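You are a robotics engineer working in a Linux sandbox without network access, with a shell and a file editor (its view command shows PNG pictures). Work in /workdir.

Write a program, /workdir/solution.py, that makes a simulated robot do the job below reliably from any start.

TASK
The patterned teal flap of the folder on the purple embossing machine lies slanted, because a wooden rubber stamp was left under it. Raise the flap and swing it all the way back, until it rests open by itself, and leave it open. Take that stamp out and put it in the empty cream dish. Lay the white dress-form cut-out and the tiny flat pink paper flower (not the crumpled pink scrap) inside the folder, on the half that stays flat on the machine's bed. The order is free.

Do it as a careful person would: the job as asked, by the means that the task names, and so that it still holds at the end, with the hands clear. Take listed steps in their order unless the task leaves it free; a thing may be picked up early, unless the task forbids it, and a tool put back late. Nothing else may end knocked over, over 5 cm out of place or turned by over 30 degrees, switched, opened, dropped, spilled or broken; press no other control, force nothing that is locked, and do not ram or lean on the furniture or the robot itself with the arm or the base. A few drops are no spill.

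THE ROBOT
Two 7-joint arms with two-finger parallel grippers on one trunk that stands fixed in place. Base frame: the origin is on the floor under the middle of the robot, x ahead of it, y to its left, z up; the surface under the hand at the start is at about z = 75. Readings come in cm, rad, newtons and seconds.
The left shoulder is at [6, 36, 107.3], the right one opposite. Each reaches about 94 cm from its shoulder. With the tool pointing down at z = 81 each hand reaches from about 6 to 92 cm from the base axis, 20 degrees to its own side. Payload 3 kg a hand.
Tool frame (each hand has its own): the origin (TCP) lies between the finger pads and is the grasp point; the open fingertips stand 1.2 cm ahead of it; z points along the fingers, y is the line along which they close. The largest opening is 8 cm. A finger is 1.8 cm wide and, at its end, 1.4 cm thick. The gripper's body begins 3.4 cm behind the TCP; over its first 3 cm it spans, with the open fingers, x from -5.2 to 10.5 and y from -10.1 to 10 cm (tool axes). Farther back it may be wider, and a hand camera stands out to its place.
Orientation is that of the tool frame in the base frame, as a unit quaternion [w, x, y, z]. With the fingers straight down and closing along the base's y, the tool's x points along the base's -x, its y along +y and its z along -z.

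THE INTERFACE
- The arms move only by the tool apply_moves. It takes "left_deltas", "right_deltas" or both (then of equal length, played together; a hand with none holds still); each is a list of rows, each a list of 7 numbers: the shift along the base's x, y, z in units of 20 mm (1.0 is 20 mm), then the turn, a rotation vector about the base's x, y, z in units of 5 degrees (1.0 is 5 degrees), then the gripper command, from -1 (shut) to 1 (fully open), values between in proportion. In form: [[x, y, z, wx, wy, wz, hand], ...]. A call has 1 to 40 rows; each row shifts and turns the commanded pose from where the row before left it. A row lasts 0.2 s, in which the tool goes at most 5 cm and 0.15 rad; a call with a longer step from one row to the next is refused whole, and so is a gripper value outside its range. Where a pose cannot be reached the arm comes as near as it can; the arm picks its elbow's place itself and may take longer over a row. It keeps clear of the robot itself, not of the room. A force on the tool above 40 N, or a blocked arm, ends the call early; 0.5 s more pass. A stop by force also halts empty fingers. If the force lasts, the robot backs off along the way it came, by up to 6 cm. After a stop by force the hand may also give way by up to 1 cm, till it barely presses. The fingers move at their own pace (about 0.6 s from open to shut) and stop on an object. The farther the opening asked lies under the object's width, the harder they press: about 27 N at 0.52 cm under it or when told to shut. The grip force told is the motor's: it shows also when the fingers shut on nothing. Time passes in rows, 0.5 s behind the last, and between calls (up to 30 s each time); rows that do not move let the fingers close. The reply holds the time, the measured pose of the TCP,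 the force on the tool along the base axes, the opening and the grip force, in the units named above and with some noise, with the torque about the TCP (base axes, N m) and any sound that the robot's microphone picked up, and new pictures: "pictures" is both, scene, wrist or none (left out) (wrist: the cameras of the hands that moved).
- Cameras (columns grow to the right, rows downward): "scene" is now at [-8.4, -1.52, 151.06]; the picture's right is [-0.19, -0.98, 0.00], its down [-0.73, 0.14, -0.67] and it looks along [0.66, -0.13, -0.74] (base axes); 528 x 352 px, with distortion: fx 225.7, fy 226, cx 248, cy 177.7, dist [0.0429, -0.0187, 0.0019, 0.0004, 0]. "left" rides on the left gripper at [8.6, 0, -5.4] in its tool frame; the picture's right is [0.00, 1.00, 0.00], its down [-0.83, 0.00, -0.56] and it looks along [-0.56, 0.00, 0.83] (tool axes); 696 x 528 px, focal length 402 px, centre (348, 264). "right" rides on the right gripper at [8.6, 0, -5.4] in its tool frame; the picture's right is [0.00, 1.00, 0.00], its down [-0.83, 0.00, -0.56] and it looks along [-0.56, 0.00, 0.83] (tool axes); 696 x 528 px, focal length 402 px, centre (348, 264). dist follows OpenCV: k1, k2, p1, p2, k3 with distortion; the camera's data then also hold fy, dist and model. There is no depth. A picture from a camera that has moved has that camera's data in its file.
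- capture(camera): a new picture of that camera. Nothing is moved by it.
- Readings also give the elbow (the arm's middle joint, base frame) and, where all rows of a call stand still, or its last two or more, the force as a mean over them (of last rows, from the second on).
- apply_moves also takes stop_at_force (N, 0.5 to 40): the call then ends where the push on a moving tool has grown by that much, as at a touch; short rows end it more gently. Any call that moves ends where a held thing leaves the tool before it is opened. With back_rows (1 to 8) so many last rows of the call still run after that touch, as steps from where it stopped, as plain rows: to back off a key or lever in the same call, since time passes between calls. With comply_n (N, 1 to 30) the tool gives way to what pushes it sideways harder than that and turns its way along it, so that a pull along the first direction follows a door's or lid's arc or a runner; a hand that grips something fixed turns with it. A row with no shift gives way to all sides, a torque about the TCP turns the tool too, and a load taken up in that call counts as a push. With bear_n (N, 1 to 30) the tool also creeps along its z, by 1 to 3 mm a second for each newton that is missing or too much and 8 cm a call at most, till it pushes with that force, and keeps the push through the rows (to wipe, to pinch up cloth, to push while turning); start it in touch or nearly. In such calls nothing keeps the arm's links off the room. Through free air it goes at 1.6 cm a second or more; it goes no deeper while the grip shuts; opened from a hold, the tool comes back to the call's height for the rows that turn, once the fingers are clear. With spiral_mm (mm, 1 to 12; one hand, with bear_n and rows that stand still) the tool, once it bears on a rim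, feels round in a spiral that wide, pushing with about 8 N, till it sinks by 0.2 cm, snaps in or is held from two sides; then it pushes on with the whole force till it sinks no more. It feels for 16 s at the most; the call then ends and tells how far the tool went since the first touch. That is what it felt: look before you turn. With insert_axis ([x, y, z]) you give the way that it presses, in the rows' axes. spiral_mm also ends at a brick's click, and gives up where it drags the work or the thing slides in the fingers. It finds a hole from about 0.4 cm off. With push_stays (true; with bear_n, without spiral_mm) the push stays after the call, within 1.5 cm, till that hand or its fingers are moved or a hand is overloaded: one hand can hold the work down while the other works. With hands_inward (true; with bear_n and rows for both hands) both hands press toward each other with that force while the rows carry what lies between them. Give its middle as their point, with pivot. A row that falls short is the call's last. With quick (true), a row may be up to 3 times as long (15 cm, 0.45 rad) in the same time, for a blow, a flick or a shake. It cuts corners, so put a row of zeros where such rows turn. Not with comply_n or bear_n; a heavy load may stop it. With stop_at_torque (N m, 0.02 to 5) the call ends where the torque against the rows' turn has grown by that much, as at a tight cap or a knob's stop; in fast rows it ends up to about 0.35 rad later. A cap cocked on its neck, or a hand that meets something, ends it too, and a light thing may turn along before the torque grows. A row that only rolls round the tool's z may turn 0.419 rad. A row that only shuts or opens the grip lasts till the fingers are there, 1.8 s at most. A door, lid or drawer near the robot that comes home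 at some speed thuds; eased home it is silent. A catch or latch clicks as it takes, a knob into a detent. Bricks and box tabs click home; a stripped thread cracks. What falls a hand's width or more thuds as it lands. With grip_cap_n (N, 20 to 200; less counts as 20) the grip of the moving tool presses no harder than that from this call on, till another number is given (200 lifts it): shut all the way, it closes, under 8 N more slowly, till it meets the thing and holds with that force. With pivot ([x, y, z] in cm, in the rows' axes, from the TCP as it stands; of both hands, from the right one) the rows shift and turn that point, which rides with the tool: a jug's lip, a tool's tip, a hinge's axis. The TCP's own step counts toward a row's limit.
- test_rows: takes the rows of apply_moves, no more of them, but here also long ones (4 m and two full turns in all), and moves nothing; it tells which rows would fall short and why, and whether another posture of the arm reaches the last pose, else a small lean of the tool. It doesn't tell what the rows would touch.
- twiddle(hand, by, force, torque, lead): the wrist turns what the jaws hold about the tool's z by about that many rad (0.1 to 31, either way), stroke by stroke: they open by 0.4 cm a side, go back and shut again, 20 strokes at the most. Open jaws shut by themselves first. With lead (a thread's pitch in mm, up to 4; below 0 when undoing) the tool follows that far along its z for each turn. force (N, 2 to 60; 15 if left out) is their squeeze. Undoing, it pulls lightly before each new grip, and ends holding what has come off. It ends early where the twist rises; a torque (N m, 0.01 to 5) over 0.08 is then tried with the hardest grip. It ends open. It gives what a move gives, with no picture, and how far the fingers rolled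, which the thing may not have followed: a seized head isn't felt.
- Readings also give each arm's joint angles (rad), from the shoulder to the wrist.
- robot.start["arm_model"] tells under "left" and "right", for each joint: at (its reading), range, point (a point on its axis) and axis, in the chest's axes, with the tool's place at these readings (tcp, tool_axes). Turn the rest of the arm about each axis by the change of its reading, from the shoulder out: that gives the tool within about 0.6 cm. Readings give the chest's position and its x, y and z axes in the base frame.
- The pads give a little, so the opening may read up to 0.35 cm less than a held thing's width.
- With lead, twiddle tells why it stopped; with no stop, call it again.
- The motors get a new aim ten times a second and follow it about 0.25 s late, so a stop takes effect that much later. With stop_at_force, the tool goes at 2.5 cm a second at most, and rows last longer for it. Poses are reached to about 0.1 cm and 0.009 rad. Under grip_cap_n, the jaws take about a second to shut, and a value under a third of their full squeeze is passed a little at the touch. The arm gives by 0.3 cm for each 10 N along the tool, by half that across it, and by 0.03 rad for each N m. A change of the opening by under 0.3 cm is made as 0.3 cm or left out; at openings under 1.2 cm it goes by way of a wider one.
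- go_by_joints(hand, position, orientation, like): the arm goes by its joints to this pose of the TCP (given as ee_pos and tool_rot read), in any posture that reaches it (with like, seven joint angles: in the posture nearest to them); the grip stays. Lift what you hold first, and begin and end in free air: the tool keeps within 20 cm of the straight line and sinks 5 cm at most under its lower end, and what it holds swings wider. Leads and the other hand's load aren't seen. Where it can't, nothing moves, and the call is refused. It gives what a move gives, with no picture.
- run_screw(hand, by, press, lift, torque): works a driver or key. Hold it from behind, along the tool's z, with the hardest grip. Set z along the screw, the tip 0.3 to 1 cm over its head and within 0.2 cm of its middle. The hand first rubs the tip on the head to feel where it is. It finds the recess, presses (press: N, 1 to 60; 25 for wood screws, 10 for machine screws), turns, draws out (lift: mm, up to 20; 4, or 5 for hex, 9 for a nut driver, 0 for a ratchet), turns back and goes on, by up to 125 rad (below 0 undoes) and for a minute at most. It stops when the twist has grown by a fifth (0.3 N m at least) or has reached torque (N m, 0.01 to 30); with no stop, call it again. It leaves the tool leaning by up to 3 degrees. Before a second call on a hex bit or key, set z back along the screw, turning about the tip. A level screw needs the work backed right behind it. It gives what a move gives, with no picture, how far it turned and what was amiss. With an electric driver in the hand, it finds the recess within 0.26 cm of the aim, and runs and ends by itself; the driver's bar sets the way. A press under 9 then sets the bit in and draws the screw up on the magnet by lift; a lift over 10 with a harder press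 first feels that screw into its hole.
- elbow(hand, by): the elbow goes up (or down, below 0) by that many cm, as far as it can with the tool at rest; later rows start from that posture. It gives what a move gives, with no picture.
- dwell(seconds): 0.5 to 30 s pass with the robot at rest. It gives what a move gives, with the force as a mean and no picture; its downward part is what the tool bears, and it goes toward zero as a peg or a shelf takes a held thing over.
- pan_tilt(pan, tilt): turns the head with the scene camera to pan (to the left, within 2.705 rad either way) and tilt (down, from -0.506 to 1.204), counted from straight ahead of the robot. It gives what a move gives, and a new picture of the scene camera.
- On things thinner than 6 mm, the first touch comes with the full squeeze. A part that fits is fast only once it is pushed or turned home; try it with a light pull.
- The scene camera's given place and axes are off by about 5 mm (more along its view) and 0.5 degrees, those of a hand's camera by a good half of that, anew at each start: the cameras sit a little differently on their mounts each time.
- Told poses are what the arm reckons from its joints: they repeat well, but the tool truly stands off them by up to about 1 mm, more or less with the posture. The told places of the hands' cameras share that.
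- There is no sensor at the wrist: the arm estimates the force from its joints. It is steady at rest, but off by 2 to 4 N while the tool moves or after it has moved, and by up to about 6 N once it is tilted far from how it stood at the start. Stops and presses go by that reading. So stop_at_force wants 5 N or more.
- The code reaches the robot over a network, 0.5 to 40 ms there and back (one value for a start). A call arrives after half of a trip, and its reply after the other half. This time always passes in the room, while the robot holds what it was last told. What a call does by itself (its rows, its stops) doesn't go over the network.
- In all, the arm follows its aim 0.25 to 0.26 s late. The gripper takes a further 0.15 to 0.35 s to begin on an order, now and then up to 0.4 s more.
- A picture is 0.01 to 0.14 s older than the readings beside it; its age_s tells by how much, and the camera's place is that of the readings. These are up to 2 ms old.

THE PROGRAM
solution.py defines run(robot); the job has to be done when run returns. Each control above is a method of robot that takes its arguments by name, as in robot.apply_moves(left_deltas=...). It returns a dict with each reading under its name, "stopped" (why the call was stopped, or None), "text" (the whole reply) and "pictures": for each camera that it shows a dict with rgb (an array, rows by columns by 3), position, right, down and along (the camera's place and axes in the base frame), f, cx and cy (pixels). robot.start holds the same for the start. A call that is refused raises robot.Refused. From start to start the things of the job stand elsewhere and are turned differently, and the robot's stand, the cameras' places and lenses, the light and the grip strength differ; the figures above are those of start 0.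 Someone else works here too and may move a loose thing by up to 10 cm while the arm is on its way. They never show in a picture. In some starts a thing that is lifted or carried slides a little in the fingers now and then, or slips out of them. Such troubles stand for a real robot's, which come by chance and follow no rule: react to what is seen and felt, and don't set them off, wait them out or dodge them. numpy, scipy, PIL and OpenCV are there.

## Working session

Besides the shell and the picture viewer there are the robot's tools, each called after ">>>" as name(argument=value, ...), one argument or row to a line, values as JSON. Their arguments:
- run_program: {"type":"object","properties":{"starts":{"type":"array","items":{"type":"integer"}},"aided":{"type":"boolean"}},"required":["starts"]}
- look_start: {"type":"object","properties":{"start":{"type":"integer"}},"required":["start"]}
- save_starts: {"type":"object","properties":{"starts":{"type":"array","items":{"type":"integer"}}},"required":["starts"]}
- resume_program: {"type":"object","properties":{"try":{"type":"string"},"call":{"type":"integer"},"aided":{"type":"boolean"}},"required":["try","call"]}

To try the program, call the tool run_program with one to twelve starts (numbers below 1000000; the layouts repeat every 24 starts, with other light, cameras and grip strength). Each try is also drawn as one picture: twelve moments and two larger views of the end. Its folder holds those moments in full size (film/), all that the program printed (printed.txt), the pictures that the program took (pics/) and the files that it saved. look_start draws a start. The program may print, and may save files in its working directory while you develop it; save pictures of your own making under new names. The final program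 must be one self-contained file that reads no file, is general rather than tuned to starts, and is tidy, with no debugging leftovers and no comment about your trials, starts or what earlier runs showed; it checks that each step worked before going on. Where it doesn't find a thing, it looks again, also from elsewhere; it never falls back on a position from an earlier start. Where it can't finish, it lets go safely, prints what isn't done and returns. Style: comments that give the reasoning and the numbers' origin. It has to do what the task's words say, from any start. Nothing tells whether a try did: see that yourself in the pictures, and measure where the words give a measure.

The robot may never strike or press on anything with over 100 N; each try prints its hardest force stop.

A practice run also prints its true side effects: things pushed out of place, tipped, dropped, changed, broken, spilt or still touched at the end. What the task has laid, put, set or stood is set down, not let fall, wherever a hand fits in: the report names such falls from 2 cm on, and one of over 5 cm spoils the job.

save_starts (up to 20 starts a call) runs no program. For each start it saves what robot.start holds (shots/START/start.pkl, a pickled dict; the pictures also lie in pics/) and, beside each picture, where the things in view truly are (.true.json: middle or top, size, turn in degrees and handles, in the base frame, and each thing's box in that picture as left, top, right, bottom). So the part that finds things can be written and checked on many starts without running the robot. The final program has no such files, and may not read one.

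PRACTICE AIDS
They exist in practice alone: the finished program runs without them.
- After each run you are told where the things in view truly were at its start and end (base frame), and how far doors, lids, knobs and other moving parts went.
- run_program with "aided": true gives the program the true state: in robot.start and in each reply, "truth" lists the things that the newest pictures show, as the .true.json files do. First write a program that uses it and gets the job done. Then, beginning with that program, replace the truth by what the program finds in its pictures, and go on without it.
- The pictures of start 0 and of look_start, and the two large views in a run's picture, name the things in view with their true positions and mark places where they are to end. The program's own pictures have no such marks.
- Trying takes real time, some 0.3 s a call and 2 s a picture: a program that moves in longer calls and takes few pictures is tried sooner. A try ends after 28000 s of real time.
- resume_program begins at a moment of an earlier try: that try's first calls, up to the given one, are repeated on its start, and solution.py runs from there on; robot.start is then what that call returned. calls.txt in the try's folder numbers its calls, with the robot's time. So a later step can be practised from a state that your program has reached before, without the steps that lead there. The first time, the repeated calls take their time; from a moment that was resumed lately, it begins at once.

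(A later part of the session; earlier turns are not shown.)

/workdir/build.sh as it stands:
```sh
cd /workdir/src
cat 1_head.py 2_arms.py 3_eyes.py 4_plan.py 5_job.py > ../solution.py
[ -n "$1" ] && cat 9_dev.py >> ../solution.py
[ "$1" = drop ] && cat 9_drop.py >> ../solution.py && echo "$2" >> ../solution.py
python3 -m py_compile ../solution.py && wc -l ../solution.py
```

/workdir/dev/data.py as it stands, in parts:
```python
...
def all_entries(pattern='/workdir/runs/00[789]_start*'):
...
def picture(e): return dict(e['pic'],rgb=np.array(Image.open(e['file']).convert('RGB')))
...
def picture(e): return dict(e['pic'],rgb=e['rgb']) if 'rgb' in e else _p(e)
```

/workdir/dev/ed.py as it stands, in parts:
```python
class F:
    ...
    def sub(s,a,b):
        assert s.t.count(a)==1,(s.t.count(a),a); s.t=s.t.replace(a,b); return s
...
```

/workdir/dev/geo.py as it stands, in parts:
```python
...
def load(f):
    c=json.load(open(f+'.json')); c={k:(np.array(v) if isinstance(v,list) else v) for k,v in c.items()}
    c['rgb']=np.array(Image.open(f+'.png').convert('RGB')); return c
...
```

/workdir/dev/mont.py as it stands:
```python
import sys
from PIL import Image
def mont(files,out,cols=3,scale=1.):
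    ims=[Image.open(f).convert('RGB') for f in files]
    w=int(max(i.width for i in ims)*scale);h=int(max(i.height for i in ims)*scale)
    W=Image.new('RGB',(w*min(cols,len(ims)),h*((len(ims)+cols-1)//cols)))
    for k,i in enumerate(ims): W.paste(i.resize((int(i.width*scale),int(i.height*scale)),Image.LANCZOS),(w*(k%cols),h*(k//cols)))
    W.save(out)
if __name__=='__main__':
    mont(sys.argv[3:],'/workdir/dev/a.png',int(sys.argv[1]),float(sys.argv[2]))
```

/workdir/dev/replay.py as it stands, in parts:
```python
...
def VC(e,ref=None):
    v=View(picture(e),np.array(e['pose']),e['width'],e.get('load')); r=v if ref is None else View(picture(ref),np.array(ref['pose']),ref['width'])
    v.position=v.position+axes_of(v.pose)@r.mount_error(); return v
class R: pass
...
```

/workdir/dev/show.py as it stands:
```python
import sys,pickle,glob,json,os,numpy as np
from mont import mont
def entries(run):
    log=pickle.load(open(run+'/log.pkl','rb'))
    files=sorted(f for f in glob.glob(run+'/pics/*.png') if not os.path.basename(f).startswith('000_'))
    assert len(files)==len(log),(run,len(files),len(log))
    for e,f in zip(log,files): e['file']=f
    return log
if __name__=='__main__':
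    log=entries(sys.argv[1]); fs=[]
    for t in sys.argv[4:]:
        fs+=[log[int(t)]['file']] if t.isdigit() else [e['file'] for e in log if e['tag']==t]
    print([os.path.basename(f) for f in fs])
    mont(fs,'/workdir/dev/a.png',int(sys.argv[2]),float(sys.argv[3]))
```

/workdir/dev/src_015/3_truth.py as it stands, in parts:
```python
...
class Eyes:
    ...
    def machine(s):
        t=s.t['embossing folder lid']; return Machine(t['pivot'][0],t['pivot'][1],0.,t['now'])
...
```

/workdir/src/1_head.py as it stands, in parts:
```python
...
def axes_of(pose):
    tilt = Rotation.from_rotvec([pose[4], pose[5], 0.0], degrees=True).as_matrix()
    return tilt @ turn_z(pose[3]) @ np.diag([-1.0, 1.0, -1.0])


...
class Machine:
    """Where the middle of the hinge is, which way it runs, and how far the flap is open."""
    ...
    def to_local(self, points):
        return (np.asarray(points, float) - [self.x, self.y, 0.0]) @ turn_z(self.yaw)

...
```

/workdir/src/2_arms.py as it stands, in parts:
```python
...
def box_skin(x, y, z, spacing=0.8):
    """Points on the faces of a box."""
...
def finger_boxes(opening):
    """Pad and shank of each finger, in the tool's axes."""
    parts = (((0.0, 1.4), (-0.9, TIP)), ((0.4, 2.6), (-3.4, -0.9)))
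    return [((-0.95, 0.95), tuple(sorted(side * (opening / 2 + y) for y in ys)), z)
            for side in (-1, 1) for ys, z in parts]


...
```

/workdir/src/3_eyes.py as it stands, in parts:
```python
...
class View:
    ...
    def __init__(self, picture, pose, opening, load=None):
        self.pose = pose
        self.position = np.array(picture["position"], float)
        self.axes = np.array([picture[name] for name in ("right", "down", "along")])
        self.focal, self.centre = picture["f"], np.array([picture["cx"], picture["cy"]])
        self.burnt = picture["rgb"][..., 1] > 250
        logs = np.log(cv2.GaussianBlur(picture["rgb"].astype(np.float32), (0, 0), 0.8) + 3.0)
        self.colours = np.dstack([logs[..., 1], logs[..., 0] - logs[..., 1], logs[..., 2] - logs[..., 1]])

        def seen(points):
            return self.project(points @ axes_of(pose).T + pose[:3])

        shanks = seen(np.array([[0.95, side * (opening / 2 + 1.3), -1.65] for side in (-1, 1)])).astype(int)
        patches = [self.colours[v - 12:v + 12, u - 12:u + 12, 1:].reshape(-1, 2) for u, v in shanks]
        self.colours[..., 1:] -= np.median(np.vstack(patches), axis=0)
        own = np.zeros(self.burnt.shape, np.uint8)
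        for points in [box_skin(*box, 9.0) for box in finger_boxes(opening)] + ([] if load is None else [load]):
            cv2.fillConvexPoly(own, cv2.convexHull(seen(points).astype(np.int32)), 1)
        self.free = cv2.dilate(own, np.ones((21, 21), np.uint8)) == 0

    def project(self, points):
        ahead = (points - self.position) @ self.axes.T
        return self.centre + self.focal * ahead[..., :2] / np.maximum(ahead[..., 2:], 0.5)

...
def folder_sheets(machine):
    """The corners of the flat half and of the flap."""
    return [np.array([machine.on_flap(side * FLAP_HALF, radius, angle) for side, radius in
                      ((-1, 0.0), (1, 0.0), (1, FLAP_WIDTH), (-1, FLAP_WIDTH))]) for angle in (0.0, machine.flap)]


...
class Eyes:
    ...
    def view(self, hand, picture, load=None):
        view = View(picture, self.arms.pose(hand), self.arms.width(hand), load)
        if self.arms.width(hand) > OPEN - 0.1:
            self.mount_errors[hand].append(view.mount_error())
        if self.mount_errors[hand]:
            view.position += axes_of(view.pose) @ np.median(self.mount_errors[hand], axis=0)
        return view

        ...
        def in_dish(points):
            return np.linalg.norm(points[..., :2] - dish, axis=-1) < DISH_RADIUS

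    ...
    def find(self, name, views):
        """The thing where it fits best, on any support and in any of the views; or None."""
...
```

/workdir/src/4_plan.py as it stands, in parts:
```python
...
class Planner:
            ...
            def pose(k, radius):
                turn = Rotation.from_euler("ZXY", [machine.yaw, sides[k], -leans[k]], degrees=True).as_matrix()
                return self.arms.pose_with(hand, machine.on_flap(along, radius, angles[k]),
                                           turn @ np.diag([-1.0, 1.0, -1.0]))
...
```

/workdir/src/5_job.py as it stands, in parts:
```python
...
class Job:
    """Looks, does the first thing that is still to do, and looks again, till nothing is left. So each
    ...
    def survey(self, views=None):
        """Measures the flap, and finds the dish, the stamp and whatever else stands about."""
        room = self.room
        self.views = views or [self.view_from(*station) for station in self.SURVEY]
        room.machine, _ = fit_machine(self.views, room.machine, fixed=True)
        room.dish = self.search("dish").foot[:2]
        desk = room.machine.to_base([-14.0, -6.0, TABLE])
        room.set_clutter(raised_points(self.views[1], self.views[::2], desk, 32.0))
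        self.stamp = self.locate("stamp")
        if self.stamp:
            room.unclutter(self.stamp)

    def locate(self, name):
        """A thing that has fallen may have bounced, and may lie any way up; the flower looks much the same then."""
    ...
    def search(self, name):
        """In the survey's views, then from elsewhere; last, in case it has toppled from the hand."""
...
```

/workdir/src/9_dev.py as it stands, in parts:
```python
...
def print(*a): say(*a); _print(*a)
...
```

```bash
cd /workdir; cat src/9_dev.py src/9_drop.py; cat dev/log.sh dev/odd.sh dev/replay.py dev/t_why.py dev/ed.py dev/data.py; ls runs | tail -30
```

```text
# ======== dev logging
import builtins,pickle,time
np.set_printoptions(precision=2,suppress=True,linewidth=200)
_T={}; _LOG=[]; _J=[]
_N={'stamp':'rubber stamp','form':'chipboard dress form','flower':'paper flower','dish':'bead dish'}
def say(*a):
    with open('out.txt','a') as f: builtins.print('%.0f'%(_J[0].readings['time'] if _J else 0),*a,file=f)
_print=print
def print(*a): say(*a); _print(*a)
_view=Eyes.view
def _look(self,hand,load=None):
    import sys
    _J[:]=[self.arms]
    r=self.robot.capture(camera=hand); p=dict(r['pictures'][hand]); p.pop('rgb')
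    for t in r.get('truth') or []:
        o=_T.get(t['name'])
        if o and t['name'] in _N.values() and np.linalg.norm(np.subtract(t['centre'],o['centre']))>0.25: say('   true move',t['name'],o['centre'],'->',t['centre'],t.get('yaw'),t.get('tilt'))
        _T[t['name']]=t
    _LOG.append(dict(tag=sys._getframe(1).f_code.co_name,cam=hand,pic=p,truth=r.get('truth'),width=self.arms.width(hand),pose=self.arms.pose(hand),load=load,machine=self.room.machine and vars(self.room.machine).copy(),dish=self.room.dish))
    pickle.dump(_LOG,open('log.pkl','wb'))
    return self.view(hand,r['pictures'][hand],load)
Eyes.look=_look
_sight=sightings; _FITS=[]
def sightings(*a):
    for f in _sight(*a): _FITS.append(f); yield f
_find=Eyes.find
def _f(self,name,views):
    _FITS.clear(); th=_find(self,name,views); t=_T.get(_N[name]); best=max([f[0] for f in _FITS],default=0)
    rival=max([f[0] for f in _FITS if th is not None and np.linalg.norm(f[1][:2]-th.foot[:2])>4],default=0); err=''
    if th and t:
        c=np.array([*t['centre'][:2],t['foot_top_z'][0]])+(turn_z(t['yaw']+90)@[.5,0,0] if name=='form' else 0); err=th.foot-c
        if np.linalg.norm(err[:2])>.6: err='%s ERR'%err
    say('  find',name,len(views),'pic',len(_LOG)-1,'fit %.2f rival %.2f'%(best,rival),th and (th.foot,th.yaw),err); return th
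Eyes.find=_f
_fm=fit_machine
def fit_machine(views,guess,fixed):
    m,q=_fm(views,guess,fixed); t=_T.get('embossing folder lid')
    say('  machine',np.array([m.x,m.y,m.yaw,m.flap,q]),t and np.array([m.x-t['pivot'][0],m.y-t['pivot'][1],m.flap-t['now']])); return m,q
_mv=Arms.move
def _m(self,hand,path,step=3.0,**o):
    st=_mv(self,hand,path,step,**o); off=self.pose(hand)-path[-1]
    if st and 'as much as was asked' in st: say('  touch',hand,self.pose(hand)[:3],'F',self.readings[hand+'_contact_force'])
    elif st or np.linalg.norm(off[:3])>.4 or np.abs(off[3:]).max()>2: say('  MOVE',hand,st and st[:100],'off',off)
    return st
Arms.move=_m
def _wrapm(cls,name,show):
    f=getattr(cls,name)
    def g(self,*a,**k):
        t=time.process_time(); r=f(self,*a,**k); say(name,show(self,a,r),'cpu %.0f'%(time.process_time()-t)); return r
    setattr(cls,name,g)
_wrapm(Planner,'swing',lambda s,a,r:(a[0],r and (r[0],r[2][0],r[2][-1])))
_wrapm(Planner,'fetch',lambda s,a,r:(a[0].name,a[1],s.room.machine.flap,r and (r.hand,r.pose,r.width)))
_wrapm(Job,'pick',lambda s,a,r:(r,s.arms.width(a[0].hand),s.arms.readings[a[0].hand+'_grasp_force'],s.arms.readings['stopped']))
_wrapm(Job,'set_down',lambda s,a,r:(a[1],a[3]))
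_wrapm(Job,'survey',lambda s,a,r:s.room.clutter.n)
_go=Job.go
def _g(self,hand,goal):
    r=_go(self,hand,goal)
    if not r: say('  GO FAILED',hand,goal,self.arms.pose(hand))
    return r
Job.go=_g
_ff=Eyes.find_tumbled
def _ff2(self,name,views,place,reach):
    th=_ff(self,name,views,place,reach); t=_T.get(_N[name])
    say('  tumbled',name,len(views),th and ('fit %.2f'%th.fit,round(th.pitch),round(th.yaw),th.size[:2],t and th.middle()-t['centre']-(th.axes()[:,0]*.5 if name=='form' else 0)),t and (self.room.machine.to_local(t['centre']),t['yaw'],t['tilt'])); return th
Eyes.find_tumbled=_ff2

# ======== practice harness: lets things go near an edge, to test the recovery
_D=dict(name=None,left={})
_mv2=Arms.move
def _m2(self,hand,path,step=3.0,**o):
    job=_D.get('job'); name=_D['name']
    if job and name and self.opening[hand]==0 and step==2.0 and _D['left'].get(name,0)>0:
        P=steps_along([self.pose(hand),*path],0.1,7.); m=job.room.machine; kind,val=_D['where']
        f=[m.to_local(p[:3])[0]-val if kind=='a' else np.linalg.norm(p[:2]-job.room.dish)-val for p in P]
        k=next((k for k in range(1,len(f)) if f[k]*f[k-1]<=0),None)
        if k:
            _D['left'][name]-=1; _D['name']=None; w=self.width(hand)
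            _mv2(self,hand,[P[k]],step); self.grip(hand,w+1.0); say('DROP',name,kind,val,m.to_local(self.pose(hand)[:3]))
            _mv2(self,hand,[shifted(self.pose(hand),2.5*UP)],step); self.opening[hand]=0.; return 'dropped'
    return _mv2(self,hand,path,step,**o)
Arms.move=_m2
_deliver=Job.deliver
def _d(self,grasp,goal,taken):
    n=grasp.thing.name; rng=_D['rng']; _D['job']=self; _D['name']=n
    if n=='stamp': _D['where']=('a',rng.uniform(-11.5,-8)) if grasp.thing.foot[2]>78 and rng.random()<.7 else ('dish',rng.uniform(1.5,6))
    else: _D['where']=('a',rng.uniform(-13.5,-7.5) if n=='form' else rng.uniform(-10.6,-8.4))
    return _deliver(self,grasp,goal,taken)
Job.deliver=_d
_run=run
def run(robot):
    _D['rng']=np.random.default_rng(int(robot.start['pictures']['left']['rgb'].sum())); _D['left']=dict(DROPS)
    if not COLLECT: return _run(robot)
    job=Job(robot); job.find_machine(); job.swing(FLAP_UPRIGHT); job.survey()
    for name in ('stamp','form','flower'):
        if name=='form': job.swing(FLAP_OPEN); job.survey()
        for _ in range(5):
            t=_T.get(_N[name]); say('STATE',name,job.room.machine.to_local(t['centre']),'yaw',t['yaw'],'tilt',t['tilt'],t['foot_top_z'],t['size'])
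            try:
                th=job.search(name)
                if _D['left'][name]==0 or (job.room.in_dish(th) if name=='stamp' else job.in_folder(th)): break
                job.fetch(th,'dish' if name=='stamp' else 'folder',()); job.survey()
            except GiveUp as e: say('GAVE UP',e); break
    job.let_go()
grep -vE "machine|find dish|survey|find (form|flower) 3|rival 0.00 None *$|true move.*(9[0-9]|10[0-9])\.[0-9]\] [-0-9.]+ [0-9]+$" runs/$1/out.txt | awk -v t=${2:-0} '$1>=t' | sed -E 's/np.float64//g; s/array//g; s/ +/ /g; s/ cpu [0-9]$//; s/(\.[0-9]{2})[0-9]+/\1/g' | cut -c1-165 | head -${3:-30}
for d in runs/$1_start*; do echo "== $d"; grep -E "MOVE|GO FAILED|ERR|Stopped|pick \(False|pick.*stopped|fetch.*None" $d/out.txt | cut -c1-210;  grep "true move" $d/out.txt | grep -vE "\] -> \[[-0-9., ]*(77.4|77.5|79.0|79.1|8[0-9]\.[0-9])\]" | cut -c1-150; grep -E "^[0-9]+ +find.*None" $d/out.txt | grep -v "stamp 3 pic 2" | cut -c1-100; done
import sys,time,numpy as np,pickle
sys.path.insert(0,'/workdir/dev')
exec(''.join(open('/workdir/src/'+f).read() for f in ['1_head.py','2_arms.py','3_eyes.py','4_plan.py','5_job.py']))
from data import *
np.set_printoptions(precision=2,suppress=True,linewidth=200)
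def VC(e,ref=None):
    v=View(picture(e),np.array(e['pose']),e['width'],e.get('load')); r=v if ref is None else View(picture(ref),np.array(ref['pose']),ref['width'])
    v.position=v.position+axes_of(v.pose)@r.mount_error(); return v
class R: pass
def job_at(run,i):
    "job state as after the survey whose first picture is entry i"
    L=entries(run); s=int(run.rstrip('/').split('start')[-1])%24
    r=R(); r.start=pickle.load(open(f'/workdir/shots/{s}/start.pkl','rb')); j=Job(r)
    vs=[VC(e) for e in L[i:i+3]]
    first=[VC(e) for e in L[:3]]
    j.room.machine,_=fit_machine(first,j.eyes.rough_machine(first),False); j.survey(vs); return j,L
def clutter_pic(j):
    m=j.room.machine; mid=m.to_base([-14,-6,TABLE]); P=j.room.clutter.data; P=P[np.argsort(P[:,2])]
    return mid,P
if __name__=='__main__':
    ims=[]
    for a in sys.argv[1:]:
        run,i=a.split(':'); j,L=job_at('/workdir/runs/'+run,int(i)); mid,P=clutter_pic(j); v=j.views[0]
        uv=v.project(level_map(mid,32,.125)).astype(np.float32); im=cv2.remap(picture(L[int(i)])['rgb'],uv,None,cv2.INTER_LINEAR)//2+20
        for p in P:
            c=cv2.applyColorMap(np.uint8([[np.clip((p[2]-75)*25,0,255)]]),cv2.COLORMAP_JET)[0,0,::-1]
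            cv2.circle(im,tuple(np.round((p[:2]-mid[:2]+32)/.125).astype(int).tolist()),2,c.tolist(),-1)
        ims.append(im)
    if len(ims)==1: ims+=[picture(e)['rgb'][:513] for e in L[int(i):int(i)+2]]
    Image.fromarray(np.hstack(ims)).save('/workdir/dev/a.png')
from crops import *
for run,i in (('014_start13',30),('014_start3',29),('014_start7',33),('014_start0',25)):
    j,L=job_at('/workdir/runs/'+run,i); th=j.search('flower'); m=j.room.machine; print(run,m.to_local(th.foot),'dish',m.to_local([*j.room.dish,0]))
    rows=[]
    for c,g in j.plan.grasps(th):
        ax=axes_of(g.pose); pads=np.vstack([box_skin(*b) for b in finger_boxes(g.opening)[::2]])@ax.T+g.pose[:3]
        pen=min(box_distance(m.to_local(pads),b).min() for b in MACHINE_BOXES[:2])
        if pen<-.7: continue
        G=GRIPPER@ax.T+g.pose[:3]; d=j.room.distance(G,m); k=d.argmin()
        Fi=np.vstack([box_skin(*b) for b in finger_boxes(g.opening)])@ax.T+g.pose[:3]
        rows.append((min(d[k],pen+1),g.hand,round(g.pose[3]),g.lean,g.foot[0].round(1),round(pen,2),d[k].round(2),GRIPPER[k],m.to_local(G[k]),j.room.distance(Fi,m,('table','bed')).min().round(2)))
    for r in sorted(rows,key=lambda r:-r[0])[:6]: print('  ',*r[1:])
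class F:
    def __init__(s,name): s.p='/workdir/src/'+name; s.t=open(s.p).read()
    def sub(s,a,b):
        assert s.t.count(a)==1,(s.t.count(a),a); s.t=s.t.replace(a,b); return s
    def between(s,a,b,new):
        i=s.t.index(a); j=s.t.index(b,i) if b else len(s.t); s.t=s.t[:i]+new+s.t[j:]; return s
    def __enter__(s): return s
    def __exit__(s,e,*a):
        if e is None: open(s.p,'w').write(s.t)
import pickle,glob,json,numpy as np
from PIL import Image
from show import entries
def all_entries(pattern='/workdir/runs/00[789]_start*'):
    out=[]
    for run in sorted(glob.glob(pattern)):
        known={}
        for e in entries(run):
            for t in e['truth'] or []: known[t['name']]=t
            e['known']=dict(known); e['seen']={t['name']:t for t in e['truth'] or []}; e['run']=run.split('/')[-1]
            out.append(e)
    return out
def picture(e): return dict(e['pic'],rgb=np.array(Image.open(e['file']).convert('RGB')))
def start_entries(starts=range(24)):
    from truth import truth
    out=[]
    for s in starts:
        st=pickle.load(open(f'/workdir/shots/{s}/start.pkl','rb'))
        for c in ('left','right'):
            p=dict(st['pictures'][c]); p.pop('rgb')
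            seen={t['name']:t for t in json.load(open(f'/workdir/shots/{s}/pics/000_{c}.true.json'))['things']}
            out.append(dict(tag='start',cam=c,pic=p,file=f'/workdir/shots/{s}/pics/000_{c}.png',known=truth(s),seen=seen,width=8.,run=f'shot{s}',rgb=st['pictures'][c]['rgb']))
    return out
_p=picture
def picture(e): return dict(e['pic'],rgb=e['rgb']) if 'rgb' in e else _p(e)
013_start6
013_start9
014_start0
014_start1
014_start13
014_start22
014_start26
014_start3
014_start7
014_start8
015_start15
015_start16
015_start19
015_start20
015_start21
015_start23
016_start0
016_start1
016_start13
016_start22
016_start26
016_start3
016_start7
016_start8
017_start0
017_start1
017_start13
017_start26
017_start7
017_start8
```

```bash
cd /workdir; bash dev/log.sh 017_start7 0 200 | cut -c1-200 | tail -60; ls runs/017_start7/pics | tail -30
```

```text
8 swing (101.0, ('right', ([ 78.03, -17.28, 83.73, -0.96, 39.97, -2.33]), ([ 78.09, -3.83, 90.88, 0.54, -10.96, -8.01])))
49 find stamp 3 pic 5 fit 0.62 rival 0.18 (([ 80.93, -15.65, 78.9 ]), 90) [ 0.03 -0.15 0. ]
49 fetch ('stamp', 'dish', (99.0), ('right', ([ 80.83, -15.82, 81.58, 0. , 8. , -5. ]), 5.8))
67 find stamp 1 pic 6 fit 0.56 rival 0.23 (([ 80.77, -15.57, 78.9 ]), 90) [-0.13 -0.07 0. ]
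77 pick (True, 5.81, 42.0, None)
78 MOVE right stopped in row 2 (right hand): the held thing left the tool; the commanded pose is now the measured off [-0.11 0.01 -0.02 0. 0. 0. ]
85 true move rubber stamp [80.9, -15.5, 80.2] -> [80.5, -15.2, 80.2] -91.0 0
89 find stamp 3 pic 9 fit 0.62 rival 0.17 (([ 80.45, -15.33, 78.9 ]), 90) [-0.05 -0.13 0. ]
89 fetch ('stamp', 'dish', (99.0), ('right', ([ 80.35, -15.5 , 81.58, 0. , 8. , -5. ]), 5.8))
105 find stamp 1 pic 10 fit 0.56 rival 0.22 (([ 80.37, -15.25, 78.9 ]), 90) [-0.13 -0.05 0. ]
115 pick (True, 5.81, 42.0, None)
119 DROP stamp a -9.19 [-9.24 -9.16 83.18]
127 true move rubber stamp [80.5, -15.2, 80.2] -> [59.1, -13.5, 76.9] -98.0 89
131 tumbled stamp 3 ('fit 0.26', 90, 172, (3.2, 5.8), ([0.01, 0. , 0.2 ])) (([-21.95, -7.43, 76.9 ]), -98.0, 89)
148 tumbled stamp 5 ('fit 0.28', 90, 172, (3.2, 5.8), ([ 0.16, -0.09, -0.04])) (([-21.95, -7.43, 76.9 ]), -98.0, 89)
148 fetch ('stamp', 'dish', (99.0), None)
148 fetch ('stamp', 'dish', 150.0, None)
148 fetch ('stamp', 'folder', (99.0), ('right', ([ 59.94, -13.69, 77.74, -8.36, 5.09, 34.63]), 5.8))
171 pick (True, 5.75, 42.3, None)
181 touch right [ 77.5 -15. 81.76] F [-0.7, -0.9, 1.8]
184 set_down (([ 77.53, -15.04, 81.62, 29.77, 17.38, -30.38]), 5.75)
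189 true move rubber stamp [59.1, -13.5, 76.9] -> [77.5, -14.9, 80.2] -61.0 0
193 find stamp 3 pic 18 fit 0.61 rival 0.15 (([ 77.45, -15.05, 78.9 ]), 118) [-0.05 -0.15 0. ]
193 fetch ('stamp', 'dish', (99.0), ('right', ([ 77.26, -15.34, 81.55, 28. , 14.11, -9.49]), 5.8)) cpu 18
221 find stamp 1 pic 19 fit 0.57 rival 0.22 (([ 77.45, -15.05, 78.9 ]), 120) [-0.05 -0.15 0. ]
232 pick (True, 5.81, 41.8, None)
233 MOVE right stopped in row 1 (right hand): the held thing left the tool; the commanded pose is now the measured off [10.15 -0.13 -0.05 0. 0.06 -0.22]
240 true move rubber stamp [77.5, -14.9, 80.2] -> [76.5, -13.8, 80.2] -68.0 0
244 find stamp 3 pic 22 fit 0.64 rival 0.14 (([ 76.53, -13.93, 78.9 ]), 112) [ 0.03 -0.13 0. ]
244 fetch ('stamp', 'dish', (99.0), ('right', ([ 76.57, -14.03, 81.6 , 112. , 4.64, 1.87]), 3.2)) cpu 16
272 find stamp 1 pic 23 fit 0.56 rival 0.14 (([ 76.65, -13.85, 78.9 ]), 112) [ 0.15 -0.05 0. ]
282 pick (True, 3.09, 42.0, None)
292 true move rubber stamp [76.5, -13.8, 80.2] -> [75.4, 3.4, 80.8] 135.0 1
298 set_down (([ 75.18, 3.78, 79.53, -45. , -3.54, -3.54]), 3.09)
303 true move rubber stamp [75.4, 3.4, 80.8] -> [75.3, 3.6, 77.5] 135.0 2
307 find stamp 3 pic 27 fit 0.42 rival 0.19 (([75.33, 3.5 , 76.2 ]), 134) [ 0.03 -0.1 0.1 ]
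307 swing (150.0, ('left', ([78.09, -4.25, 90.95, 0.4 , -8.97, -8. ]), ([ 78.12, 4.34, 85.05, 0.4 , -34.99, -1.99])))
375 Stopped, because the dish is not to be seen. Not done, or not confirmed: lay the dress form; lay the flower; open the flap.
121_right.json
121_right.png
124_right.json
124_right.png
134_right.json
134_right.png
141_right.json
141_right.png
143_right.json
143_right.png
146_right.json
146_right.png
161_right.json
161_right.png
163_right.json
163_right.png
165_right.json
165_right.png
167_right.json
167_right.png
172_left.json
172_left.png
175_right.json
175_right.png
177_right.json
177_right.png
179_right.json
179_right.png
181_right.json
181_right.png
```

```bash
cd /workdir/dev; awk '$1>=307' ../runs/017_start7/out.txt | cut -c1-150; python3 - <<'E'
from data import *
L=entries('/workdir/runs/017_start7'); print(len(L))
ims=[picture(e)['rgb'] for e in L[28:34]]
Image.fromarray(np.vstack([np.hstack(ims[:3]),np.hstack(ims[3:])])).resize((1566,792)).save('a.png')
E
```

```text
307   machine [81.08 -6.15 -0.23 99.    0.9 ] [-0.02 -0.25  1.  ]
307   find dish 3 pic 27 fit 0.46 rival 0.13 (array([75.33,  3.3 , 75.  ]), 0) [ 0.03 -0.3   0.  ]
307   find stamp 3 pic 27 fit 0.42 rival 0.19 (array([75.33,  3.5 , 76.2 ]), 134) [ 0.03 -0.1   0.1 ]
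307 survey 305 cpu 9
307 swing (150.0, ('left', array([78.09, -4.25, 90.95,  0.4 , -8.97, -8.  ]), array([ 78.12,   4.34,  85.05,   0.4 , -34.99,  -1.99]))) cpu 0
349   machine [ 81.08  -6.15  -0.23 150.     0.96] [-0.02 -0.25  0.  ]
349   find dish 3 pic 30 fit 0.29 rival 0.00 None 
351   find dish 1 pic 31 fit 0.14 rival 0.00 None 
360   find dish 1 pic 32 fit 0.27 rival 0.00 None 
367   find dish 1 pic 33 fit 0.26 rival 0.00 None 
370   find dish 1 pic 34 fit 0.00 rival 0.00 None 
373   find dish 1 pic 35 fit 0.09 rival 0.00 None 
375   find dish 1 pic 36 fit 0.24 rival 0.00 None 
375 Stopped, because the dish is not to be seen. Not done, or not confirmed: lay the dress form; lay the flower; open the flap.
37
```

View /workdir/dev/a.png

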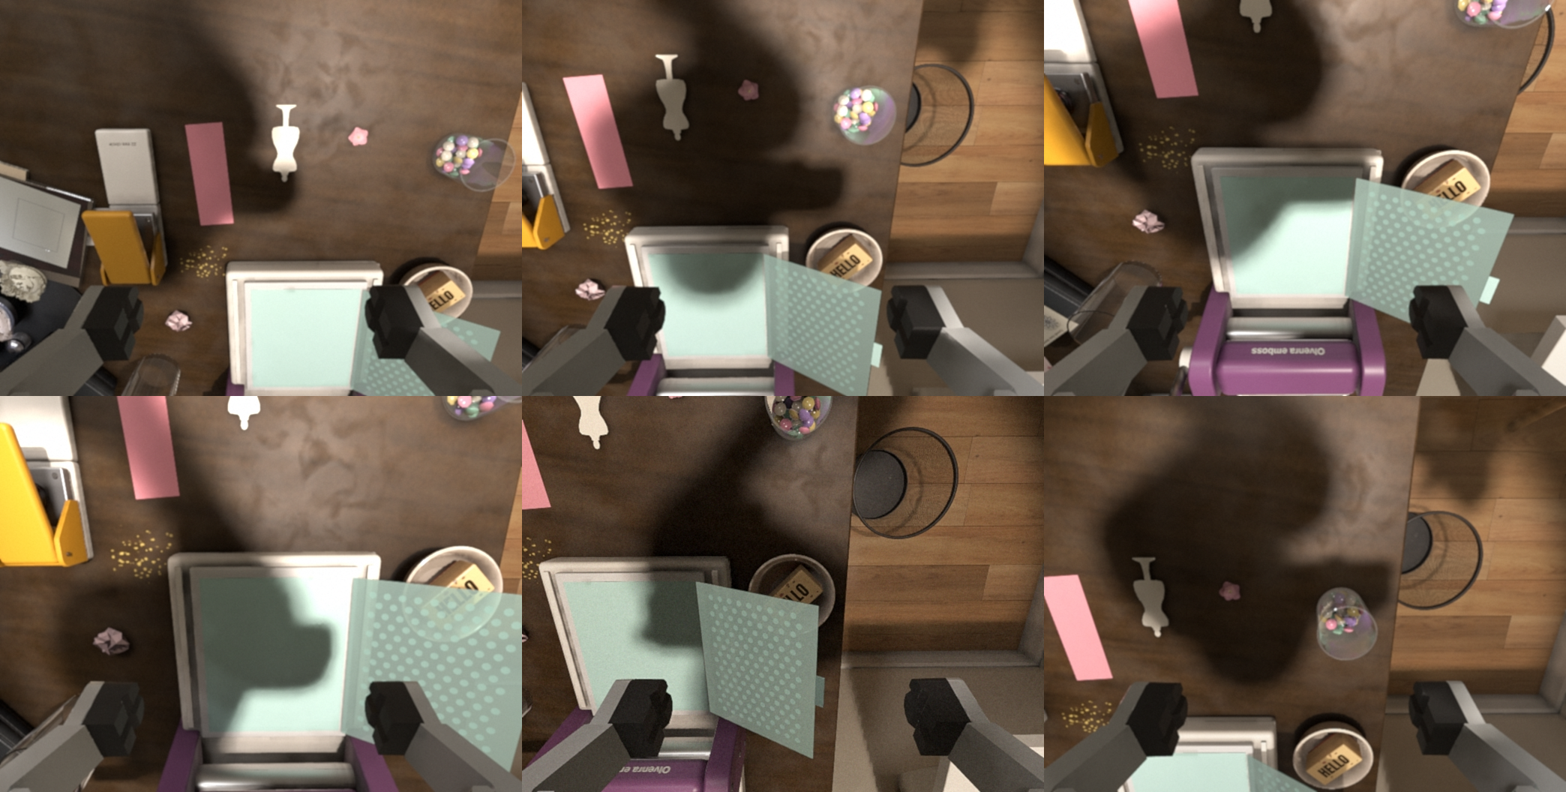

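```bash
cd /workdir/runs; for n in dish stamp; do echo == $n; grep -H "find $n 3" 01[2-7]_start*/out.txt | grep -v "stamp 3 pic 2 " | sed -E 's/\/out.txt:[0-9]+//' | awk '{print $8,$10,$1,$6}' | sort -n | head -25 | tr '\n' ';'; echo; done; cat ../dev/show.py ../dev/crops.py | head -60
```

```text
== dish
0.29 0.00 017_start7 30;0.30 0.00 014_start7 22;0.30 0.00 016_start7 34;0.31 0.11 016_start7 55;0.31 0.15 016_start7 47;0.32 0.09 014_start7 18;0.32 0.16 016_start7 44;0.32 0.17 014_start7 35;0.32 0.17 016_start7 51;0.35 0.16 016_start7 41;0.35 0.16 016_start7 59;0.41 0.13 013_start14 21;0.41 0.19 012_start34 25;0.42 0.17 012_start34 17;0.42 0.17 012_start34 21;0.43 0.12 013_start14 13;0.43 0.13 013_start17 13;0.43 0.14 013_start14 17;0.43 0.18 013_start18 21;0.44 0.13 013_start14 10;0.44 0.14 016_start7 31;0.44 0.15 013_start17 21;0.44 0.18 013_start10 13;0.44 0.19 013_start10 21;0.45 0.15 013_start18 10;
== stamp
0.10 0.00 014_start13 18;0.10 0.00 014_start13 32;0.10 0.00 014_start22 40;0.10 0.00 014_start22 52;0.11 0.00 014_start1 53;0.11 0.00 014_start13 9;0.11 0.00 014_start13 9;0.11 0.00 014_start22 30;0.11 0.00 014_start22 44;0.11 0.00 014_start22 48;0.11 0.00 016_start13 9;0.11 0.00 016_start7 21;0.11 0.00 016_start7 21;0.11 0.00 017_start0 44;0.12 0.00 014_start1 45;0.12 0.00 016_start7 47;0.12 0.00 016_start7 59;0.12 0.00 017_start13 9;0.13 0.00 014_start1 31;0.13 0.00 016_start22 9;0.13 0.00 016_start22 9;0.14 0.00 014_start7 25;0.14 0.00 014_start7 35;0.14 0.00 016_start7 15;0.14 0.00 016_start7 15;
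import sys,pickle,glob,json,os,numpy as np
from mont import mont
def entries(run):
    log=pickle.load(open(run+'/log.pkl','rb'))
    files=sorted(f for f in glob.glob(run+'/pics/*.png') if not os.path.basename(f).startswith('000_'))
    assert len(files)==len(log),(run,len(files),len(log))
    for e,f in zip(log,files): e['file']=f
    return log
if __name__=='__main__':
    log=entries(sys.argv[1]); fs=[]
    for t in sys.argv[4:]:
        fs+=[log[int(t)]['file']] if t.isdigit() else [e['file'] for e in log if e['tag']==t]
    print([os.path.basename(f) for f in fs])
    mont(fs,'/workdir/dev/a.png',int(sys.argv[2]),float(sys.argv[3]))
from replay import *
import glob
N={'stamp':'rubber stamp','form':'chipboard dress form','flower':'paper flower'}
def odd_cases(name,pat='014_start*'):
    "runs of pictures in which the thing lies oddly, grouped by its true pose"
    out=[]
    for run in sorted(glob.glob('/workdir/runs/'+pat)):
        G={}
        for i,e in enumerate(all_entries(run)):
            t=e['known'].get(N[name]); e['i']=i
            if t and e['width']>7.9 and e['machine'] and (t['tilt']>8 or name=='form' and t['centre'][2]>77 and t['centre'][2]<78.8): G.setdefault(tuple(np.round(t['centre'])),[]).append(e)
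        out+=list(G.values())
    return out
if __name__=='__main__':
    rows=[]
    for name in sys.argv[1:]:
        for es in odd_cases(name):
            t=es[0]['known'][N[name]]; row=[]
            for e in es[:4]:
                v=VC(e); u,w=v.project(np.array(t['centre'])); r=7*402/np.linalg.norm(v.position-t['centre'])*(.5 if name=='flower' else 1)
                row.append(np.array(Image.open(e['file']).convert('RGB').crop((u-r,w-r,u+r,w+r)).resize((190,190),Image.LANCZOS)))
            row+=[np.zeros((190,190,3),np.uint8)]*(4-len(row)); rows.append(np.hstack(row))
    if len(rows)%2: rows.append(rows[0]*0)
    Image.fromarray(np.hstack([np.vstack(rows[0::2]),np.vstack(rows[1::2])])).save('/workdir/dev/a.png')
```

```bash
cd /workdir; PYTHONPATH=/workdir/dev python3 - <<'E'
from ed import F
with F('3_eyes.py') as f:
    f.sub('''        own = np.zeros(self.burnt.shape, np.uint8)
        for points in [box_skin(*box, 9.0) for box in finger_boxes(opening)] + ([] if load is None else [load]):
            cv2.fillConvexPoly(own, cv2.convexHull(seen(points).astype(np.int32)), 1)
        self.free = cv2.dilate(own, np.ones((21, 21), np.uint8)) == 0
''','''        self.free = np.ones(self.burnt.shape, bool)
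        for points in [box_skin(*box, 9.0) for box in finger_boxes(opening)] + ([] if load is None else [load]):
            self.hide(points @ axes_of(pose).T + pose[:3], 10)

    def hide(self, points, margin):
        """What lies behind these points' hull, or within `margin` pixels of it, counts as not seen."""
        cover = np.zeros(self.free.shape, np.uint8)
        cv2.fillConvexPoly(cover, cv2.convexHull(self.project(points).astype(np.int32)), 1)
        self.free &= cv2.dilate(cover, np.ones((2 * margin + 1,) * 2, np.uint8)) == 0
''')
    f.sub('''
        def seen(points):
            return self.project(points @ axes_of(pose).T + pose[:3])

        shanks = seen(np.array([[0.95, side * (opening / 2 + 1.3), -1.65] for side in (-1, 1)])).astype(int)
        patches = [self.colours[v - 12:v + 12, u - 12:u + 12, 1:].reshape(-1, 2) for u, v in shanks]
''','''        shanks = np.array([[0.95, side * (opening / 2 + 1.3), -1.65] for side in (-1, 1)]) @ axes_of(pose).T + pose[:3]
        patches = [self.colours[v - 12:v + 12, u - 12:u + 12, 1:].reshape(-1, 2) for u, v in self.project(shanks).astype(int)]
''')
E
cat > dev/t_hide.py <<'E'
from replay import *
import glob,re
_s=sightings; FI=[]
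def sightings(*a):
    for f in _s(*a): FI.append(f); yield f
def score(j,name,views,c):
    FI.clear(); j.eyes.find(name,views)
    near=[f for f in FI if np.linalg.norm(f[1][:2]-c[:2])<1.5]; far=[f[0] for f in FI if np.linalg.norm(f[1][:2]-c[:2])>4]
    b=max(near,key=lambda f:f[0],default=(0,c))
    return '%.2f/%.2f e%.2f'%(b[0],max(far,default=0),np.linalg.norm(b[1][:2]-c[:2]))
for run in sys.argv[1:]:
  for run in sorted(glob.glob('/workdir/runs/'+run)):
    txt=open(run+'/out.txt').read().split('\n'); L=all_entries(run)
    idx=[int(b.split('pic ')[1].split()[0])-2 for a,b in zip(txt,txt[1:]) if re.search(r'machine \[[^\]]* 1(4[5-9]|5.)\. ',a) and 'find dish 3' in b]
    s=int(run.split('start')[-1])%24; r=R(); r.start=pickle.load(open(f'/workdir/shots/{s}/start.pkl','rb')); j=Job(r)
    for i in idx[:1]+idx[-1:]:
        j.room.machine=Machine(**L[i+2]['machine']); j.room.machine.flap=150.; K=L[i+2]['known']
        d=np.array(K['bead dish']['centre']); st=np.array(K['rubber stamp']['centre']); j.room.dish=d[:2]
        vs=[VC(e) for e in L[i:i+3]]; a=score(j,'dish',vs,d),score(j,'stamp',vs,st)
        for v in vs: v.hide(folder_sheets(j.room.machine)[1],3)
        print(run.split('/')[-1],i,j.room.machine.to_local(d)[:2],'dish',a[0],'->',score(j,'dish',vs,d),'stamp',a[1],'->',score(j,'stamp',vs,st),'in' if np.linalg.norm(st[:2]-d[:2])<2 else 'out',K['rubber stamp']['tilt'],flush=True)
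E
cd dev; (python3 t_hide.py '01[467]_start7' '01[46]_start3' '012_*' > /tmp/h1.txt 2>&1 &) ; python3 t_hide.py '013_*' > /tmp/h2.txt 2>&1; sleep 45; cat /tmp/h1.txt /tmp/h2.txt
```

```text
014_start7 16 [-5.77  9.74] dish 0.00/0.00 e0.00 -> 0.00/0.00 e0.00 stamp 0.00/0.00 e0.00 -> 0.00/0.00 e0.00 out 180
014_start7 33 [-5.77  9.74] dish 0.00/0.00 e0.00 -> 0.00/0.00 e0.00 stamp 0.00/0.00 e0.00 -> 0.00/0.00 e0.00 out 180
016_start7 32 [-5.85  9.77] dish 0.00/0.00 e0.00 -> 0.00/0.00 e0.00 stamp 0.00/0.00 e0.00 -> 0.00/0.00 e0.00 in 88
016_start7 57 [-5.85  9.77] dish 0.00/0.00 e0.00 -> 0.00/0.00 e0.00 stamp 0.00/0.00 e0.00 -> 0.00/0.00 e0.00 in 88
017_start7 28 [-5.82  9.73] dish 0.00/0.00 e0.00 -> 0.00/0.00 e0.00 stamp 0.00/0.00 e0.00 -> 0.00/0.00 e0.00 in 2
017_start7 28 [-5.82  9.73] dish 0.00/0.00 e0.00 -> 0.00/0.00 e0.00 stamp 0.00/0.00 e0.00 -> 0.00/0.00 e0.00 in 2
014_start3 16 [-7.94  9.56] dish 0.00/0.00 e0.00 -> 0.00/0.00 e0.00 stamp 0.00/0.00 e0.00 -> 0.00/0.00 e0.00 out 90
014_start3 29 [-7.94  9.56] dish 0.00/0.00 e0.00 -> 0.00/0.00 e0.00 stamp 0.00/0.00 e0.00 -> 0.00/0.00 e0.00 out 90
012_start28 11 [-10.1   10.76] dish 0.00/0.00 e0.00 -> 0.00/0.00 e0.00 stamp 0.00/0.00 e0.00 -> 0.00/0.00 e0.00 in 5
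012_start28 19 [-10.1   10.76] dish 0.00/0.00 e0.00 -> 0.00/0.00 e0.00 stamp 0.00/0.00 e0.00 -> 0.00/0.00 e0.00 in 5
012_start34 15 [-7.57 10.83] dish 0.00/0.00 e0.00 -> 0.00/0.00 e0.00 stamp 0.00/0.00 e0.00 -> 0.00/0.00 e0.00 in 2
012_start34 23 [-7.57 10.83] dish 0.00/0.00 e0.00 -> 0.00/0.00 e0.00 stamp 0.00/0.00 e0.00 -> 0.00/0.00 e0.00 in 2
013_start10 11 [-7.6  11.02] dish 0.00/0.00 e0.00 -> 0.00/0.00 e0.00 stamp 0.00/0.00 e0.00 -> 0.00/0.00 e0.00 in 6
013_start10 19 [-7.6  11.02] dish 0.00/0.00 e0.00 -> 0.00/0.00 e0.00 stamp 0.00/0.00 e0.00 -> 0.00/0.00 e0.00 in 6
013_start11 15 [-11.14  11.54] dish 0.00/0.00 e0.00 -> 0.00/0.00 e0.00 stamp 0.00/0.00 e0.00 -> 0.00/0.00 e0.00 in 7
013_start11 23 [-11.14  11.54] dish 0.00/0.00 e0.00 -> 0.00/0.00 e0.00 stamp 0.00/0.00 e0.00 -> 0.00/0.00 e0.00 in 7
013_start12 11 [-9.55 11.19] dish 0.00/0.00 e0.00 -> 0.00/0.00 e0.00 stamp 0.00/0.00 e0.00 -> 0.00/0.00 e0.00 in 6
013_start12 19 [-9.55 11.19] dish 0.00/0.00 e0.00 -> 0.00/0.00 e0.00 stamp 0.00/0.00 e0.00 -> 0.00/0.00 e0.00 in 6
013_start14 11 [-10.57  10.86] dish 0.00/0.00 e0.00 -> 0.00/0.00 e0.00 stamp 0.00/0.00 e0.00 -> 0.00/0.00 e0.00 in 7
013_start14 19 [-10.57  10.86] dish 0.00/0.00 e0.00 -> 0.00/0.00 e0.00 stamp 0.00/0.00 e0.00 -> 0.00/0.00 e0.00 in 7
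013_start17 11 [-7.2  10.59] dish 0.00/0.00 e0.00 -> 0.00/0.00 e0.00 stamp 0.00/0.00 e0.00 -> 0.00/0.00 e0.00 in 5
013_start17 19 [-7.2  10.59] dish 0.00/0.00 e0.00 -> 0.00/0.00 e0.00 stamp 0.00/0.00 e0.00 -> 0.00/0.00 e0.00 in 5
013_start18 11 [-12.72  10.01] dish 0.00/0.00 e0.00 -> 0.00/0.00 e0.00 stamp 0.00/0.00 e0.00 -> 0.00/0.00 e0.00 in 7
013_start18 19 [-12.72  10.01] dish 0.00/0.00 e0.00 -> 0.00/0.00 e0.00 stamp 0.00/0.00 e0.00 -> 0.00/0.00 e0.00 in 7
013_start2 11 [-12.73  10.85] dish 0.00/0.00 e0.00 -> 0.00/0.00 e0.00 stamp 0.00/0.00 e0.00 -> 0.00/0.00 e0.00 in 6
013_start2 19 [-12.73  10.85] dish 0.00/0.00 e0.00 -> 0.00/0.00 e0.00 stamp 0.00/0.00 e0.00 -> 0.00/0.00 e0.00 in 6
013_start4 11 [-10.12  10.65] dish 0.00/0.00 e0.00 -> 0.00/0.00 e0.00 stamp 0.00/0.00 e0.00 -> 0.00/0.00 e0.00 in 5
013_start4 19 [-10.12  10.65] dish 0.00/0.00 e0.00 -> 0.00/0.00 e0.00 stamp 0.00/0.00 e0.00 -> 0.00/0.00 e0.00 in 5
013_start42 11 [-12.51  10.02] dish 0.00/0.00 e0.00 -> 0.00/0.00 e0.00 stamp 0.00/0.00 e0.00 -> 0.00/0.00 e0.00 in 7
013_start42 19 [-12.51  10.02] dish 0.00/0.00 e0.00 -> 0.00/0.00 e0.00 stamp 0.00/0.00 e0.00 -> 0.00/0.00 e0.00 in 7
013_start5 11 [-14.34   9.84] dish 0.00/0.00 e0.00 -> 0.00/0.00 e0.00 stamp 0.00/0.00 e0.00 -> 0.00/0.00 e0.00 in 7
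013_start5 19 [-14.34   9.84] dish 0.00/0.00 e0.00 -> 0.00/0.00 e0.00 stamp 0.00/0.00 e0.00 -> 0.00/0.00 e0.00 in 7
013_start6 11 [-7.67 11.31] dish 0.00/0.00 e0.00 -> 0.00/0.00 e0.00 stamp 0.00/0.00 e0.00 -> 0.00/0.00 e0.00 in 6
013_start6 19 [-7.67 11.31] dish 0.00/0.00 e0.00 -> 0.00/0.00 e0.00 stamp 0.00/0.00 e0.00 -> 0.00/0.00 e0.00 in 6
013_start9 11 [-10.93  10.94] dish 0.00/0.00 e0.00 -> 0.00/0.00 e0.00 stamp 0.00/0.00 e0.00 -> 0.00/0.00 e0.00 in 6
013_start9 23 [-10.93  10.94] dish 0.00/0.00 e0.00 -> 0.00/0.00 e0.00 stamp 0.00/0.00 e0.00 -> 0.00/0.00 e0.00 in 6
```

```bash
cd /workdir/dev; sed -i 's/^def score(j/import replay; replay.sightings=sightings\ndef score(j/' t_hide.py; (python3 t_hide.py '01[467]_start7' '01[46]_start3' '012_*' '013_start10' '013_start6'> /tmp/h1.txt 2>&1 &) ; python3 t_hide.py '013_start1[1478]' '013_start[259]' > /tmp/h2.txt 2>&1; sleep 25; cat /tmp/h1.txt /tmp/h2.txt | cut -c1-140
```

```text
014_start7 16 [-5.77  9.74] dish 0.32/0.09 e0.31 -> 0.53/0.09 e0.25 stamp 0.00/0.14 e0.00 -> 0.00/0.14 e0.00 out 180
014_start7 33 [-5.77  9.74] dish 0.32/0.17 e0.37 -> 0.51/0.17 e0.20 stamp 0.00/0.14 e0.00 -> 0.00/0.14 e0.00 out 180
016_start7 32 [-5.85  9.77] dish 0.30/0.15 e0.33 -> 0.44/0.15 e0.25 stamp 0.10/0.20 e0.55 -> 0.21/0.20 e0.54 in 88
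016_start7 57 [-5.85  9.77] dish 0.36/0.11 e0.29 -> 0.40/0.11 e0.35 stamp 0.08/0.14 e0.55 -> 0.20/0.14 e0.46 in 88
017_start7 28 [-5.82  9.73] dish 0.28/0.14 e0.39 -> 0.40/0.14 e0.24 stamp 0.20/0.16 e0.16 -> 0.45/0.16 e0.16 in 2
017_start7 28 [-5.82  9.73] dish 0.28/0.14 e0.39 -> 0.40/0.14 e0.24 stamp 0.20/0.16 e0.16 -> 0.45/0.16 e0.16 in 2
014_start3 16 [-7.94  9.56] dish 0.51/0.14 e0.10 -> 0.58/0.14 e0.10 stamp 0.24/0.14 e0.84 -> 0.24/0.14 e0.84 out 90
014_start3 29 [-7.94  9.56] dish 0.53/0.15 e0.10 -> 0.62/0.15 e0.17 stamp 0.24/0.15 e0.78 -> 0.24/0.15 e0.78 out 90
012_start28 11 [-10.1   10.76] dish 0.54/0.18 e0.14 -> 0.54/0.18 e0.14 stamp 0.55/0.17 e0.20 -> 0.55/0.17 e0.20 in 5
012_start28 19 [-10.1   10.76] dish 0.55/0.18 e0.14 -> 0.55/0.18 e0.14 stamp 0.55/0.18 e0.20 -> 0.55/0.18 e0.20 in 5
012_start34 15 [-7.57 10.83] dish 0.42/0.17 e0.15 -> 0.42/0.17 e0.11 stamp 0.53/0.15 e0.10 -> 0.55/0.16 e0.10 in 2
012_start34 23 [-7.57 10.83] dish 0.44/0.18 e0.17 -> 0.44/0.18 e0.17 stamp 0.54/0.13 e0.10 -> 0.55/0.19 e0.10 in 2
013_start10 11 [-7.6  11.02] dish 0.44/0.19 e0.31 -> 0.48/0.19 e0.28 stamp 0.45/0.17 e0.32 -> 0.45/0.17 e0.32 in 6
013_start10 19 [-7.6  11.02] dish 0.43/0.20 e0.42 -> 0.47/0.20 e0.28 stamp 0.45/0.23 e0.32 -> 0.45/0.23 e0.32 in 6
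013_start6 11 [-7.67 11.31] dish 0.50/0.19 e0.17 -> 0.52/0.19 e0.17 stamp 0.48/0.18 e0.51 -> 0.48/0.18 e0.51 in 6
013_start6 19 [-7.67 11.31] dish 0.52/0.21 e0.25 -> 0.53/0.21 e0.25 stamp 0.50/0.18 e0.28 -> 0.50/0.18 e0.28 in 6
013_start11 15 [-11.14  11.54] dish 0.54/0.17 e0.23 -> 0.54/0.17 e0.23 stamp 0.55/0.14 e0.15 -> 0.55/0.12 e0.15 in 7
013_start11 23 [-11.14  11.54] dish 0.54/0.17 e0.26 -> 0.54/0.17 e0.26 stamp 0.55/0.10 e0.15 -> 0.55/0.14 e0.15 in 7
013_start14 11 [-10.57  10.86] dish 0.41/0.13 e0.04 -> 0.41/0.13 e0.04 stamp 0.46/0.24 e0.08 -> 0.46/0.24 e0.08 in 7
013_start14 19 [-10.57  10.86] dish 0.41/0.14 e0.11 -> 0.41/0.14 e0.11 stamp 0.49/0.09 e0.11 -> 0.49/0.10 e0.11 in 7
013_start17 11 [-7.2  10.59] dish 0.43/0.13 e0.06 -> 0.48/0.13 e0.12 stamp 0.51/0.15 e0.20 -> 0.51/0.16 e0.20 in 5
013_start17 19 [-7.2  10.59] dish 0.43/0.16 e0.21 -> 0.49/0.16 e0.18 stamp 0.52/0.15 e0.20 -> 0.52/0.15 e0.20 in 5
013_start18 11 [-12.72  10.01] dish 0.44/0.16 e0.23 -> 0.44/0.16 e0.23 stamp 0.43/0.18 e0.28 -> 0.43/0.18 e0.28 in 7
013_start18 19 [-12.72  10.01] dish 0.45/0.18 e0.28 -> 0.45/0.18 e0.28 stamp 0.44/0.13 e0.32 -> 0.44/0.13 e0.32 in 7
013_start2 11 [-12.73  10.85] dish 0.52/0.16 e0.20 -> 0.52/0.16 e0.20 stamp 0.49/0.13 e0.10 -> 0.49/0.13 e0.10 in 6
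013_start2 19 [-12.73  10.85] dish 0.53/0.17 e0.17 -> 0.53/0.17 e0.17 stamp 0.51/0.11 e0.21 -> 0.51/0.12 e0.21 in 6
013_start5 11 [-14.34   9.84] dish 0.56/0.14 e0.25 -> 0.56/0.14 e0.25 stamp 0.49/0.11 e0.30 -> 0.49/0.11 e0.30 in 7
013_start5 19 [-14.34   9.84] dish 0.55/0.14 e0.40 -> 0.55/0.14 e0.40 stamp 0.52/0.12 e0.33 -> 0.52/0.12 e0.33 in 7
013_start9 11 [-10.93  10.94] dish 0.54/0.16 e0.03 -> 0.54/0.16 e0.03 stamp 0.56/0.11 e0.18 -> 0.56/0.10 e0.18 in 6
013_start9 23 [-10.93  10.94] dish 0.52/0.15 e0.07 -> 0.52/0.15 e0.07 stamp 0.57/0.18 e0.14 -> 0.57/0.10 e0.14 in 6
```

```bash
cd /workdir; PYTHONPATH=/workdir/dev python3 - <<'E'
from ed import F
with F('5_job.py') as f:
    f.sub('''        room.dish = self.search("dish").foot[:2]
''','''        for view in self.views:
            view.hide(folder_sheets(room.machine)[1], 3)
        # The open flap may have come down over the filled dish; then neither dish nor stamp need be seen again.
        covered = room.machine.flap > 120.0 and self.stamp and room.in_dish(self.stamp)
        dish = self.eyes.find("dish", self.views) if covered else self.search("dish")
        if dish:
            room.dish = dish.foot[:2]
''')
    f.sub('''        self.stamp = self.locate("stamp")
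''','''        self.stamp = self.locate("stamp") or (self.stamp if covered and room.in_dish(self.stamp) else None)
''')
E
bash build.sh dev
```

```text
1390 ../solution.py
```

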